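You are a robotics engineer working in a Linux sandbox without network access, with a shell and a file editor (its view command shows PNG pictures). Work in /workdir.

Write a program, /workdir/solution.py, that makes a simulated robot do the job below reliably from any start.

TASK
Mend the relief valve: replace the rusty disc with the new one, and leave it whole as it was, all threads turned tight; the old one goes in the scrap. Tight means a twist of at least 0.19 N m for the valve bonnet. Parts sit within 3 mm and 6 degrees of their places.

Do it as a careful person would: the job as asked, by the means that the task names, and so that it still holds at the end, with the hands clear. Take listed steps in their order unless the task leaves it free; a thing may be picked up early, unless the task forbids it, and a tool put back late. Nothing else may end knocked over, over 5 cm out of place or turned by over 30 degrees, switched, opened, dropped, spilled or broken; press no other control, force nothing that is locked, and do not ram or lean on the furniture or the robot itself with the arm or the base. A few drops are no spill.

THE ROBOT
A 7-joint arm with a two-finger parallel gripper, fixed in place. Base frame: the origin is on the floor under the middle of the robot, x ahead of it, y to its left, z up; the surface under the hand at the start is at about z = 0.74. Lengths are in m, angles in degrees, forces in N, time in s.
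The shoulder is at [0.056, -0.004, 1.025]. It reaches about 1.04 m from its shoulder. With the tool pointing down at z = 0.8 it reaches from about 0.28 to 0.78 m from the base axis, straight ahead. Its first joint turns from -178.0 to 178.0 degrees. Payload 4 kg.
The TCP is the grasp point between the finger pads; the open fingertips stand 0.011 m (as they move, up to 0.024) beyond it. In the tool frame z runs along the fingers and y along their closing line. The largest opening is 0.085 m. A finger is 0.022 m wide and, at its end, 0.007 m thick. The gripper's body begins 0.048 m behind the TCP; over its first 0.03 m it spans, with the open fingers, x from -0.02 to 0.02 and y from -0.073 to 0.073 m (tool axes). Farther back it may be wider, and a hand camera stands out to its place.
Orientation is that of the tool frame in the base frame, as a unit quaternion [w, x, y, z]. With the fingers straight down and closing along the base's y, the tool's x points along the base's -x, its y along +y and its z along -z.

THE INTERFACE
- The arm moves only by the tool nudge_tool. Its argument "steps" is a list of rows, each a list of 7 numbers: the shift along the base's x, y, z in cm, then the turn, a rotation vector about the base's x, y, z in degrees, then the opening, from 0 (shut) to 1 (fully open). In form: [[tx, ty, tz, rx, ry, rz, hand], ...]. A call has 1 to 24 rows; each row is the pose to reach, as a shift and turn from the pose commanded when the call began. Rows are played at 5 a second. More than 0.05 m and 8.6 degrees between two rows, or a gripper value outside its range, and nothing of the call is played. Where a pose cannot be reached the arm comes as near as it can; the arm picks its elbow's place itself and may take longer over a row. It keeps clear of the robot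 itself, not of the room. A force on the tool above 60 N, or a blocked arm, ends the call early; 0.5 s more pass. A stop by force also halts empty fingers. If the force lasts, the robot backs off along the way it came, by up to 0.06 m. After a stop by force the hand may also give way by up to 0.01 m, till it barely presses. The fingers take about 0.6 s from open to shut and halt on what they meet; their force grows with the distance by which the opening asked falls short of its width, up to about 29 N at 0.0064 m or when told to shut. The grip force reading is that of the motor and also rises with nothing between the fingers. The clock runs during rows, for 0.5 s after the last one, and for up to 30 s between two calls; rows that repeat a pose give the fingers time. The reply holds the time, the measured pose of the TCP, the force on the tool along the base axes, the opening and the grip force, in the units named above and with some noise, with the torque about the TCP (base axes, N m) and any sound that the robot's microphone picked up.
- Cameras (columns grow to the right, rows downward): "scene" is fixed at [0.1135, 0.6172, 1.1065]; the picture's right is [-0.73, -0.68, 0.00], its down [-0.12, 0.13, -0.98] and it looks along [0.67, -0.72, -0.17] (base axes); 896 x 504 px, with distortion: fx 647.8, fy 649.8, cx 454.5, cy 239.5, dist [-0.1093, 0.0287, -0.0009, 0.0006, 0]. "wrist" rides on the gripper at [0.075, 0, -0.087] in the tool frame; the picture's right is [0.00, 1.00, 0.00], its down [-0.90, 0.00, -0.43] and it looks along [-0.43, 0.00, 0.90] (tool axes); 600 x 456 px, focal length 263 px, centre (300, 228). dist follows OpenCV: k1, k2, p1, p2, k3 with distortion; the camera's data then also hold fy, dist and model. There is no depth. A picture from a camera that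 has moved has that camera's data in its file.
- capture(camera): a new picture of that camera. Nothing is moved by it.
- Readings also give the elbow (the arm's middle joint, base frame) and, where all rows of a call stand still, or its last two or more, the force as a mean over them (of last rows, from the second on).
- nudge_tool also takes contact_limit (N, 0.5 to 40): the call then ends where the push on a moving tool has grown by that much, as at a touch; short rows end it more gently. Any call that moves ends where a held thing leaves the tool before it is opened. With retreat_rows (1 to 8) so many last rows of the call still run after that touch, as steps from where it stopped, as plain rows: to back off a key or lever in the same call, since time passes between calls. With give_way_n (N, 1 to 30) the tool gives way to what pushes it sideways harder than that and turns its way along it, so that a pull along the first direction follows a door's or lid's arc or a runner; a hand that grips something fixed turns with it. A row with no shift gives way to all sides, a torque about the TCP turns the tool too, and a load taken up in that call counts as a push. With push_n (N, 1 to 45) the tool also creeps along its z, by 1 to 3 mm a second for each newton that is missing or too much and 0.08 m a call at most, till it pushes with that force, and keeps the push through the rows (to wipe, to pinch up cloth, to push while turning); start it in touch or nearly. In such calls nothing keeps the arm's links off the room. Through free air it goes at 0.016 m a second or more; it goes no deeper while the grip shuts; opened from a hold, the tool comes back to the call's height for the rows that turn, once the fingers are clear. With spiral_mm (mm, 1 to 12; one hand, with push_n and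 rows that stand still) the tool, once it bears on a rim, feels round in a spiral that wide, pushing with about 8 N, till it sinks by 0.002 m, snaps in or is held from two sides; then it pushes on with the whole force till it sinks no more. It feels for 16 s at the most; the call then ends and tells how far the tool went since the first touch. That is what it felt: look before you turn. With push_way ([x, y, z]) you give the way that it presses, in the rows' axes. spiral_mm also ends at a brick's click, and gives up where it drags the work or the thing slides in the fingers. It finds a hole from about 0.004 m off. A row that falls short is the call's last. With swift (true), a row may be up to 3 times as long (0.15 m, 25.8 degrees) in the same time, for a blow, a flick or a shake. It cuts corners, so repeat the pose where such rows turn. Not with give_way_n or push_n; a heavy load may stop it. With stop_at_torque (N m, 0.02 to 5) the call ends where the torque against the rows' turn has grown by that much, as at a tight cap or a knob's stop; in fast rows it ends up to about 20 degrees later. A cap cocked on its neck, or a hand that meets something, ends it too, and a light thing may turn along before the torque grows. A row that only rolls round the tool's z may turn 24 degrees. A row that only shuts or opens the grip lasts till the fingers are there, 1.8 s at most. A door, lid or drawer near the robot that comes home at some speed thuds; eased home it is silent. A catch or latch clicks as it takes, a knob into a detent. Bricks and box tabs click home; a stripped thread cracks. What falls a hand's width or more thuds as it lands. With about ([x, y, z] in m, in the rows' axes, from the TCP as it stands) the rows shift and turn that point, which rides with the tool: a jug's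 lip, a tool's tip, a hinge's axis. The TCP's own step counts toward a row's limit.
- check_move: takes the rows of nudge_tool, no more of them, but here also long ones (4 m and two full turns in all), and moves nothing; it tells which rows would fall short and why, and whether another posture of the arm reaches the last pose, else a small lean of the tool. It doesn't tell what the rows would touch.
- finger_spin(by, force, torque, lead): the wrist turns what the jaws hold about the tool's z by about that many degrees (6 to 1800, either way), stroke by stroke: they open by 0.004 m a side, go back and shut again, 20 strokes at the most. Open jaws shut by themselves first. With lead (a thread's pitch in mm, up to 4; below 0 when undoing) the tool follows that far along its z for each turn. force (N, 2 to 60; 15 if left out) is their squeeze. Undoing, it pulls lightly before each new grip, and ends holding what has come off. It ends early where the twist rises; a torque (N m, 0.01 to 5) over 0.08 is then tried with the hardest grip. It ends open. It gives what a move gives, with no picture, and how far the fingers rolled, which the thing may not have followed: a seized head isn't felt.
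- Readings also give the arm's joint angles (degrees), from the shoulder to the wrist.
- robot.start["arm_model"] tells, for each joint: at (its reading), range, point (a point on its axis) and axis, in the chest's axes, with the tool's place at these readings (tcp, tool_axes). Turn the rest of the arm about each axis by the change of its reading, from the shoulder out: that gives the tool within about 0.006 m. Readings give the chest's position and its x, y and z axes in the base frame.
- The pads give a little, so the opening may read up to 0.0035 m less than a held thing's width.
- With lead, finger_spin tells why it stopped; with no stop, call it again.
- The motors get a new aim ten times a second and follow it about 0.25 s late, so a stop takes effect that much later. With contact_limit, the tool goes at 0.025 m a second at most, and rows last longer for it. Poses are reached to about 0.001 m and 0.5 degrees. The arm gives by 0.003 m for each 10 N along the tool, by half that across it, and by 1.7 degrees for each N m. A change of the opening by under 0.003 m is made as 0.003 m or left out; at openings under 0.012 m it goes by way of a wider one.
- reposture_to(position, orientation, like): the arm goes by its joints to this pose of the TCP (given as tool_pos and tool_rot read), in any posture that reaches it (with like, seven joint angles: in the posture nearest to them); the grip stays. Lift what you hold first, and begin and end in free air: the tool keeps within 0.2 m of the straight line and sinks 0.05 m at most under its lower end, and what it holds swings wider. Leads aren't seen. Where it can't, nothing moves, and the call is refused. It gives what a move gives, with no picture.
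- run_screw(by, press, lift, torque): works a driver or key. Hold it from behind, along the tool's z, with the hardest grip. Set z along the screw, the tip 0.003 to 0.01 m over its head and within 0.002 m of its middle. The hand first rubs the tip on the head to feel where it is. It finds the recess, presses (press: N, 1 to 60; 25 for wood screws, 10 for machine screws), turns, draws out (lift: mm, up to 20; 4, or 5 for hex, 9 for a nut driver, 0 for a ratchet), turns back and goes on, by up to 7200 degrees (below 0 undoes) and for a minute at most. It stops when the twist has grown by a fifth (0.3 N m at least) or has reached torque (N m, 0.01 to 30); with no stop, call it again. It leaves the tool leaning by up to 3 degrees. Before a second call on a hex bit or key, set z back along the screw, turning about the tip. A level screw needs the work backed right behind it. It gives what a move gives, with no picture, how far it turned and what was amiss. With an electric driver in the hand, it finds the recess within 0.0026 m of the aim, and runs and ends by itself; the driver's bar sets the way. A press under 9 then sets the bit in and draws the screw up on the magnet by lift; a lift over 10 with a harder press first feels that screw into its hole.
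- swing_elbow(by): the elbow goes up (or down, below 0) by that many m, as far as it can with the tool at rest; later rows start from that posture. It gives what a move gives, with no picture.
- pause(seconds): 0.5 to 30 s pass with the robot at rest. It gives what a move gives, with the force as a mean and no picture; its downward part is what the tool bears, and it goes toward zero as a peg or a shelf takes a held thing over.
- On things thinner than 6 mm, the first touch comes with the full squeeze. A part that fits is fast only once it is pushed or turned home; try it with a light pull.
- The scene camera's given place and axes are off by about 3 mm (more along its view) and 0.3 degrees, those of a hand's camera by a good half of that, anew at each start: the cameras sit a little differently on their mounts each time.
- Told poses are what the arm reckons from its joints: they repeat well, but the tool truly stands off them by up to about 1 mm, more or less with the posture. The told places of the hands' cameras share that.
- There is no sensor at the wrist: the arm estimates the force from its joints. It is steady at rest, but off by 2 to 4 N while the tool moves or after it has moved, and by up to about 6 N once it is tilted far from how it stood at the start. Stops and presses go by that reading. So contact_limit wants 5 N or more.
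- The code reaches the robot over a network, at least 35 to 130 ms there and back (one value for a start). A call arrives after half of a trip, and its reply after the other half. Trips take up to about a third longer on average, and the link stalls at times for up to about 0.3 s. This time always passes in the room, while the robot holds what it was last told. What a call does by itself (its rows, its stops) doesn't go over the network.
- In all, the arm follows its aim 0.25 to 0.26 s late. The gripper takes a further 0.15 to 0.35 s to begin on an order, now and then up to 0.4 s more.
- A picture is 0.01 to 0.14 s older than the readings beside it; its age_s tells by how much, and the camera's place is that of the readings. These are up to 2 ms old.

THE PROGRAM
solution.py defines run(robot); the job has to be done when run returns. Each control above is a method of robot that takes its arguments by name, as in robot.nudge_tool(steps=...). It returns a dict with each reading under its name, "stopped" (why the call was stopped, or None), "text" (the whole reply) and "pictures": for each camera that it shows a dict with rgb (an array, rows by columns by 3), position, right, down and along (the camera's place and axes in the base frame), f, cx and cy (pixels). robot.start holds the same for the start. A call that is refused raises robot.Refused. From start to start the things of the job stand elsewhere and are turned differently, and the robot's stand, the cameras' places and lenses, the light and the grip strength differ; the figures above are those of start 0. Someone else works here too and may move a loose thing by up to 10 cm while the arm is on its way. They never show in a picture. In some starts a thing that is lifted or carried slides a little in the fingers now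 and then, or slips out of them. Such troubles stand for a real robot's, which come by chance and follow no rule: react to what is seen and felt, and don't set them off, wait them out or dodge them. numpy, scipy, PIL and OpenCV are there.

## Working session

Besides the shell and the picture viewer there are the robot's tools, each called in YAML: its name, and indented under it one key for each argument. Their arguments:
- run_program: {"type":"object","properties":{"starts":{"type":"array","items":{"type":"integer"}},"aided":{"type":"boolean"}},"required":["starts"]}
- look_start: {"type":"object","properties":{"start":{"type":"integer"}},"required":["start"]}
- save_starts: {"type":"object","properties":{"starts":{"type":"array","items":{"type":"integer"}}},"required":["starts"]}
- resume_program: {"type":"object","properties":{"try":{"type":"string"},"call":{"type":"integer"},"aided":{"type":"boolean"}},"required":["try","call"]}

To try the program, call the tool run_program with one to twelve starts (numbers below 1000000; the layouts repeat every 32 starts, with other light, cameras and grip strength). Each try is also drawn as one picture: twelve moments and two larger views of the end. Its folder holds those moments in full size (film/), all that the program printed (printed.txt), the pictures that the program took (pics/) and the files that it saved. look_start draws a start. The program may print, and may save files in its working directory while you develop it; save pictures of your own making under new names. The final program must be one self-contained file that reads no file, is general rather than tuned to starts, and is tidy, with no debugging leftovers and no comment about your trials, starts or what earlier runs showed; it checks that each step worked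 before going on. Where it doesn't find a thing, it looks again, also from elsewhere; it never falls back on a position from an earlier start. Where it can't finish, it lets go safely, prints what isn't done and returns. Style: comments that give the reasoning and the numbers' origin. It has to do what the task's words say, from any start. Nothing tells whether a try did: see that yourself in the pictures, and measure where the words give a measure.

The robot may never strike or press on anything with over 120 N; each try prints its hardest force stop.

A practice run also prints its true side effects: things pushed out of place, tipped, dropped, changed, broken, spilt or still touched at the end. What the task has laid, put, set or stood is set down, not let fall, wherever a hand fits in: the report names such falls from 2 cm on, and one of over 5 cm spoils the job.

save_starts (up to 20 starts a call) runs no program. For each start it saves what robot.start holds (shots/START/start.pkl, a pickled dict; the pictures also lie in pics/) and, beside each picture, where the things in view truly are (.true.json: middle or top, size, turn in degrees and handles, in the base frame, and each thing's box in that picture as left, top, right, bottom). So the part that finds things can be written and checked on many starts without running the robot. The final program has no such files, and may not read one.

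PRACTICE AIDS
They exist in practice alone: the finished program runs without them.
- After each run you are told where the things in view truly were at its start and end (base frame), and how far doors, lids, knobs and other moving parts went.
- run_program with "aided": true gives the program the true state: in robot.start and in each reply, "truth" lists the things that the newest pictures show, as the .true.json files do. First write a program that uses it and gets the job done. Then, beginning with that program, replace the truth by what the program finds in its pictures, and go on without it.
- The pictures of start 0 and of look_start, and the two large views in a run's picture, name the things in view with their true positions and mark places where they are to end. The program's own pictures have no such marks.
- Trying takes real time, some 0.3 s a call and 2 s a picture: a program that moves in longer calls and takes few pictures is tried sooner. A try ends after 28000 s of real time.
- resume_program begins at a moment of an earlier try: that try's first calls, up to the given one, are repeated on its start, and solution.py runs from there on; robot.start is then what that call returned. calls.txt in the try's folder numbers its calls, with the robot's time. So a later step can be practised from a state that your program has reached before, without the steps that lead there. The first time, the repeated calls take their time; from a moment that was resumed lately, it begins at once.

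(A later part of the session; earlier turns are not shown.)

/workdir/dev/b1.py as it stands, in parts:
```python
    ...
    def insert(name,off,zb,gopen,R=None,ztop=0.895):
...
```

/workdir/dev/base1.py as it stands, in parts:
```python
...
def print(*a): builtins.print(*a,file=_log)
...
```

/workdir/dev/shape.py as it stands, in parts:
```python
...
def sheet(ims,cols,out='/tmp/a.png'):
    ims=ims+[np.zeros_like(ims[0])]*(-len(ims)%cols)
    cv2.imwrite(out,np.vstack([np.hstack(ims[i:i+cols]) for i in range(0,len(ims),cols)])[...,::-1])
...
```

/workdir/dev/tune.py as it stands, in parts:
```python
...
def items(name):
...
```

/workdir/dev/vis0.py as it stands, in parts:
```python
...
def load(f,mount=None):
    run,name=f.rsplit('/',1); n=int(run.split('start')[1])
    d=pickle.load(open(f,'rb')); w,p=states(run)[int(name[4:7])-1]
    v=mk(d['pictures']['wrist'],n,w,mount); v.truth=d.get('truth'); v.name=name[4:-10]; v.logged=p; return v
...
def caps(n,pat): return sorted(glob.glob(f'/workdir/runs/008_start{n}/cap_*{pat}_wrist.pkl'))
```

View /tmp/a.png

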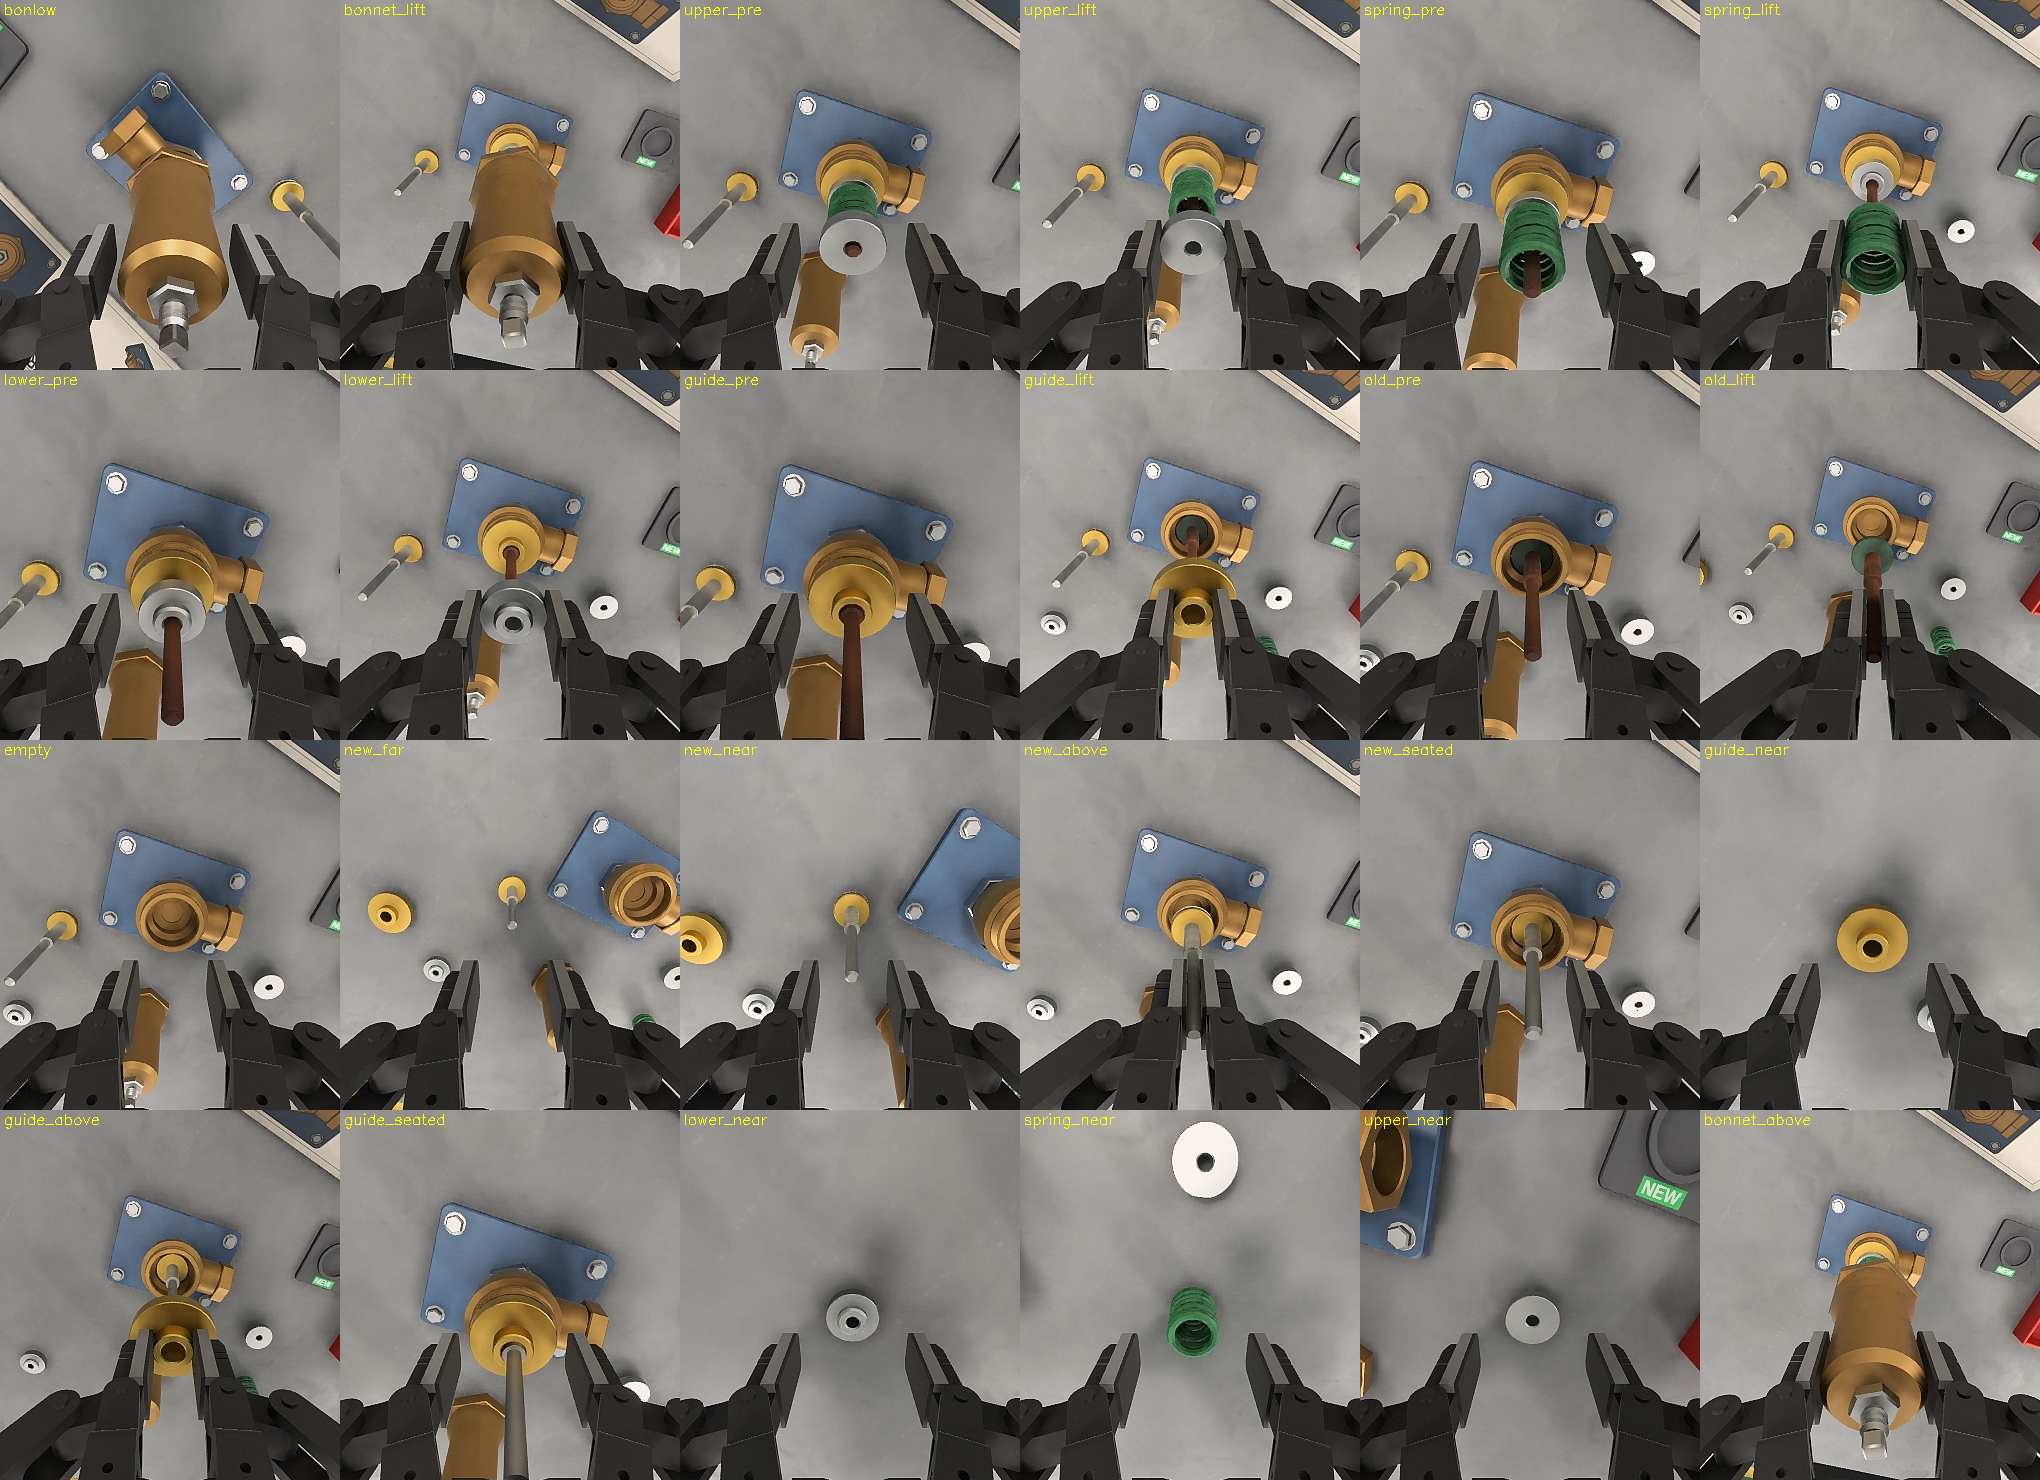

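```bash
cd /workdir && ls /tmp/*.py 2>/dev/null; python3 - <<'E'
import json,glob,pickle,numpy as np
S=set()
for n in range(32):
    for f in glob.glob(f'shots/{n}/pics/*.true.json'):
        t=json.load(open(f)); t=t['things'] if isinstance(t,dict) else t
        for k in t:
            if 'foot_top_z' in k: S.add((k['name'],tuple(k['foot_top_z']),tuple(k['size'])))
print(S)
for n in (0,5):
    d=pickle.load(open(f'shots/{n}/start.pkl','rb')); m=d['arm_model']
    print({k:v for k,v in m.items() if k!='joints'} if isinstance(m,dict) else m)
    for j in m['joints']: print(j)
    print({k:v for k,v in d['pictures']['wrist'].items() if k!='rgb'})
E
grep -h "^T " runs/008_start*/log.txt | grep -o "'relief valve leaflet': {[^}]*}" | cut -c60-220; grep -h "ABORT" runs/008_start*/log.txt | cut -c1-500; grep -h "== spin\|== do" runs/008_start4/log.txt | cut -c1-700
```

```text
/tmp/t.py
{('new disc', (0.74, 0.843), (0.029, 0.029, 0.103)), ('relief valve leaflet', (0.74, 1.005), (0.42, 0.193, 0.265)), ('scrap tray', (0.74, 0.77), (0.16, 0.13, 0.03)), ('valve bonnet', (0.798, 0.917), (0.054, 0.062, 0.119))}
{'at': [-42.91, 11.99, 3.24, 80.91, -0.67, 87.13, -133.88], 'range': [[-175.0, 175.0], [-126.0, 126.0], [-175.0, 175.0], [2.0, 145.0], [-175.0, 175.0], [-117.0, 117.0], [-175.0, 175.0]], 'point': [[0.06, 0.0, -0.1284], [0.0563, -0.0039, 0.0], [0.084, -0.0384, 0.2058], [0.1206, -0.0637, 0.4115], [0.2695, -0.2093, 0.4009], [0.343, -0.2854, 0.3956], [0.3431, -0.2853, 0.2282]], 'axis': [[0.0, 0.0, 1.0], [0.6808, 0.7325, 0.0], [-0.1522, 0.1414, -0.9782], [0.7202, 0.6937, -0.0117], [-0.6924, 0.7197, 0.0503], [0.7207, 0.6933, 0.0], [0.0002, -0.0002, 1.0]], 'slides': [False, False, False, False, False, False, False], 'tcp': [0.3431, -0.2852, 0.0861], 'tool_axes': [[-1.0, -0.0002, 0.0002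], [-0.0002, 1.0, 0.0002], [-0.0002, 0.0002, -1.0]]}
entre': [0.392, -0.044, 0.873], 'size': [0.42, 0.193, 0.265], 'yaw': 91.0, 'tilt': 0, 'foot_top_z': [0.74, 1.005]}
entre': [0.433, -0.229, 0.873], 'size': [0.42, 0.193, 0.265], 'yaw': 83.0, 'tilt': 0, 'foot_top_z': [0.74, 1.005]}
entre': [0.903, 0.173, 0.873], 'size': [0.42, 0.193, 0.265], 'yaw': -69.0, 'tilt': 0, 'foot_top_z': [0.74, 1.005]}
== ABORT t 263.0 [0.4793, 0.0191, 0.911] err [ -0.6  -0.9 109. ] F [-1.1, -0.8, -1.0] M [0.25, 0.02, -0.07] w 0.0 gf 31.8 J [1, 24, -2, 103, 1, 53, 10] ['stopped in row 4: the held thing left the tool; the commanded pose is now the measured one']
== ABORT t 260.3 [0.4592, 0.0098, 0.8024] err [-1.6  0.4 20.4] F [-1.4, 0.5, 0.0] M [-0.01, -0.17, -0.11] w 0.0 gf 18.5 J [0, 33, -1, 114, 1, 32, 7] ['stopped in row 5: the held thing left the tool; the commanded pose is now the measured one']
== ABORT t 191.4 [0.5897, -0.0498, 0.9367] err [-140.3 -149.8   -0.3] F [0.0, 1.3, 0.0] M [-0.04, 0.07, -0.06] w 0.0 gf 25.3 J [4, 36, 16, 78, -10, 68, 21] ['heard: thud', 'stopped in row 7: the held thing left the tool; the commanded pose is now the measured one']
== do t 401.2 [0.6804, 0.1999, 0.8861] err [ 0.4 -0.1  0.3] F [-1.9, 2.0, -0.8] M [0.08, -0.05, -0.12] w 0.042 gf 26.1 J [37, 63, 60, 49, -50, 88, -128] []
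== do t 419.3 [0.6802, 0.2002, 0.8844] err [ 0.2  0.2 -0.1] F [-2.6, 2.2, -2.8] M [0.08, -0.08, -0.04] w 0.0428 gf 27.0 J [37, 63, 60, 50, -50, 88, -128] []
== do t 433.6 [0.6803, 0.2, 0.8834] err [0.3 0.  0.1] F [-1.2, 1.0, -2.6] M [0.11, 0.13, -0.11] w 0.0428 gf 26.8 J [28, 56, 27, 49, -23, 78, -139] []
== do t 446.1 [0.6811, 0.1994, 0.8825] err [0. 0. 0.] F [2.4, 1.5, -1.5] M [0.0, 0.09, -0.41] w 0.042 gf 26.7 J [19, 55, 4, 49, -4, 76, -30] ['stopped in row 16: the torque grew by the amount asked; the commanded pose is now the measured one']
== spin t 459.9 [0.6794, 0.2, 0.8827] err [0. 0. 0.] F [0.6, 0.4, -2.6] M [0.08, 0.07, -0.06] w 0.064 gf 0.2 J [19, 55, 5, 49, -4, 76, -32] ['mean force: [0.66, 0.3, -2.67]', 'fingers rolled: 1.0', 'strokes: 2', 'stopped: the twist at the wrist rose to the torque asked for']Traceback (most recent call last):
  File "<stdin>", line 12, in <module>
KeyError: 'joints'
```

```bash
cd /workdir && python3 - <<'E'
import sys; sys.path.insert(0,'dev')
from shape import *
ims=[]
for n in STARTS:
    for f in [caps(n,'')[k] for k in (0,3)]:
        v=load(f); sm=cv2.GaussianBlur(v.im,(0,0),2)
        hsv=cv2.cvtColor(sm.astype(np.float32),cv2.COLOR_RGB2HSV)
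        H,S,V=hsv.transpose(2,0,1)
        paper=(H>25)&(H<75)&(S>0.05)&(S<0.22)&(V>1.05)
        bare=(S<0.05)&(V>0.55)
        im=v.rgb.copy(); im[paper]=(255,0,255); im[bare]=im[bare]//2+np.array([0,60,100],np.uint8)
        cv2.putText(im,str(n),(3,24),0,0.9,(255,255,0),2)
        ims.append(cv2.resize(im,(330,251)))
sheet(ims,6)
E
```

```text
(no output)
```

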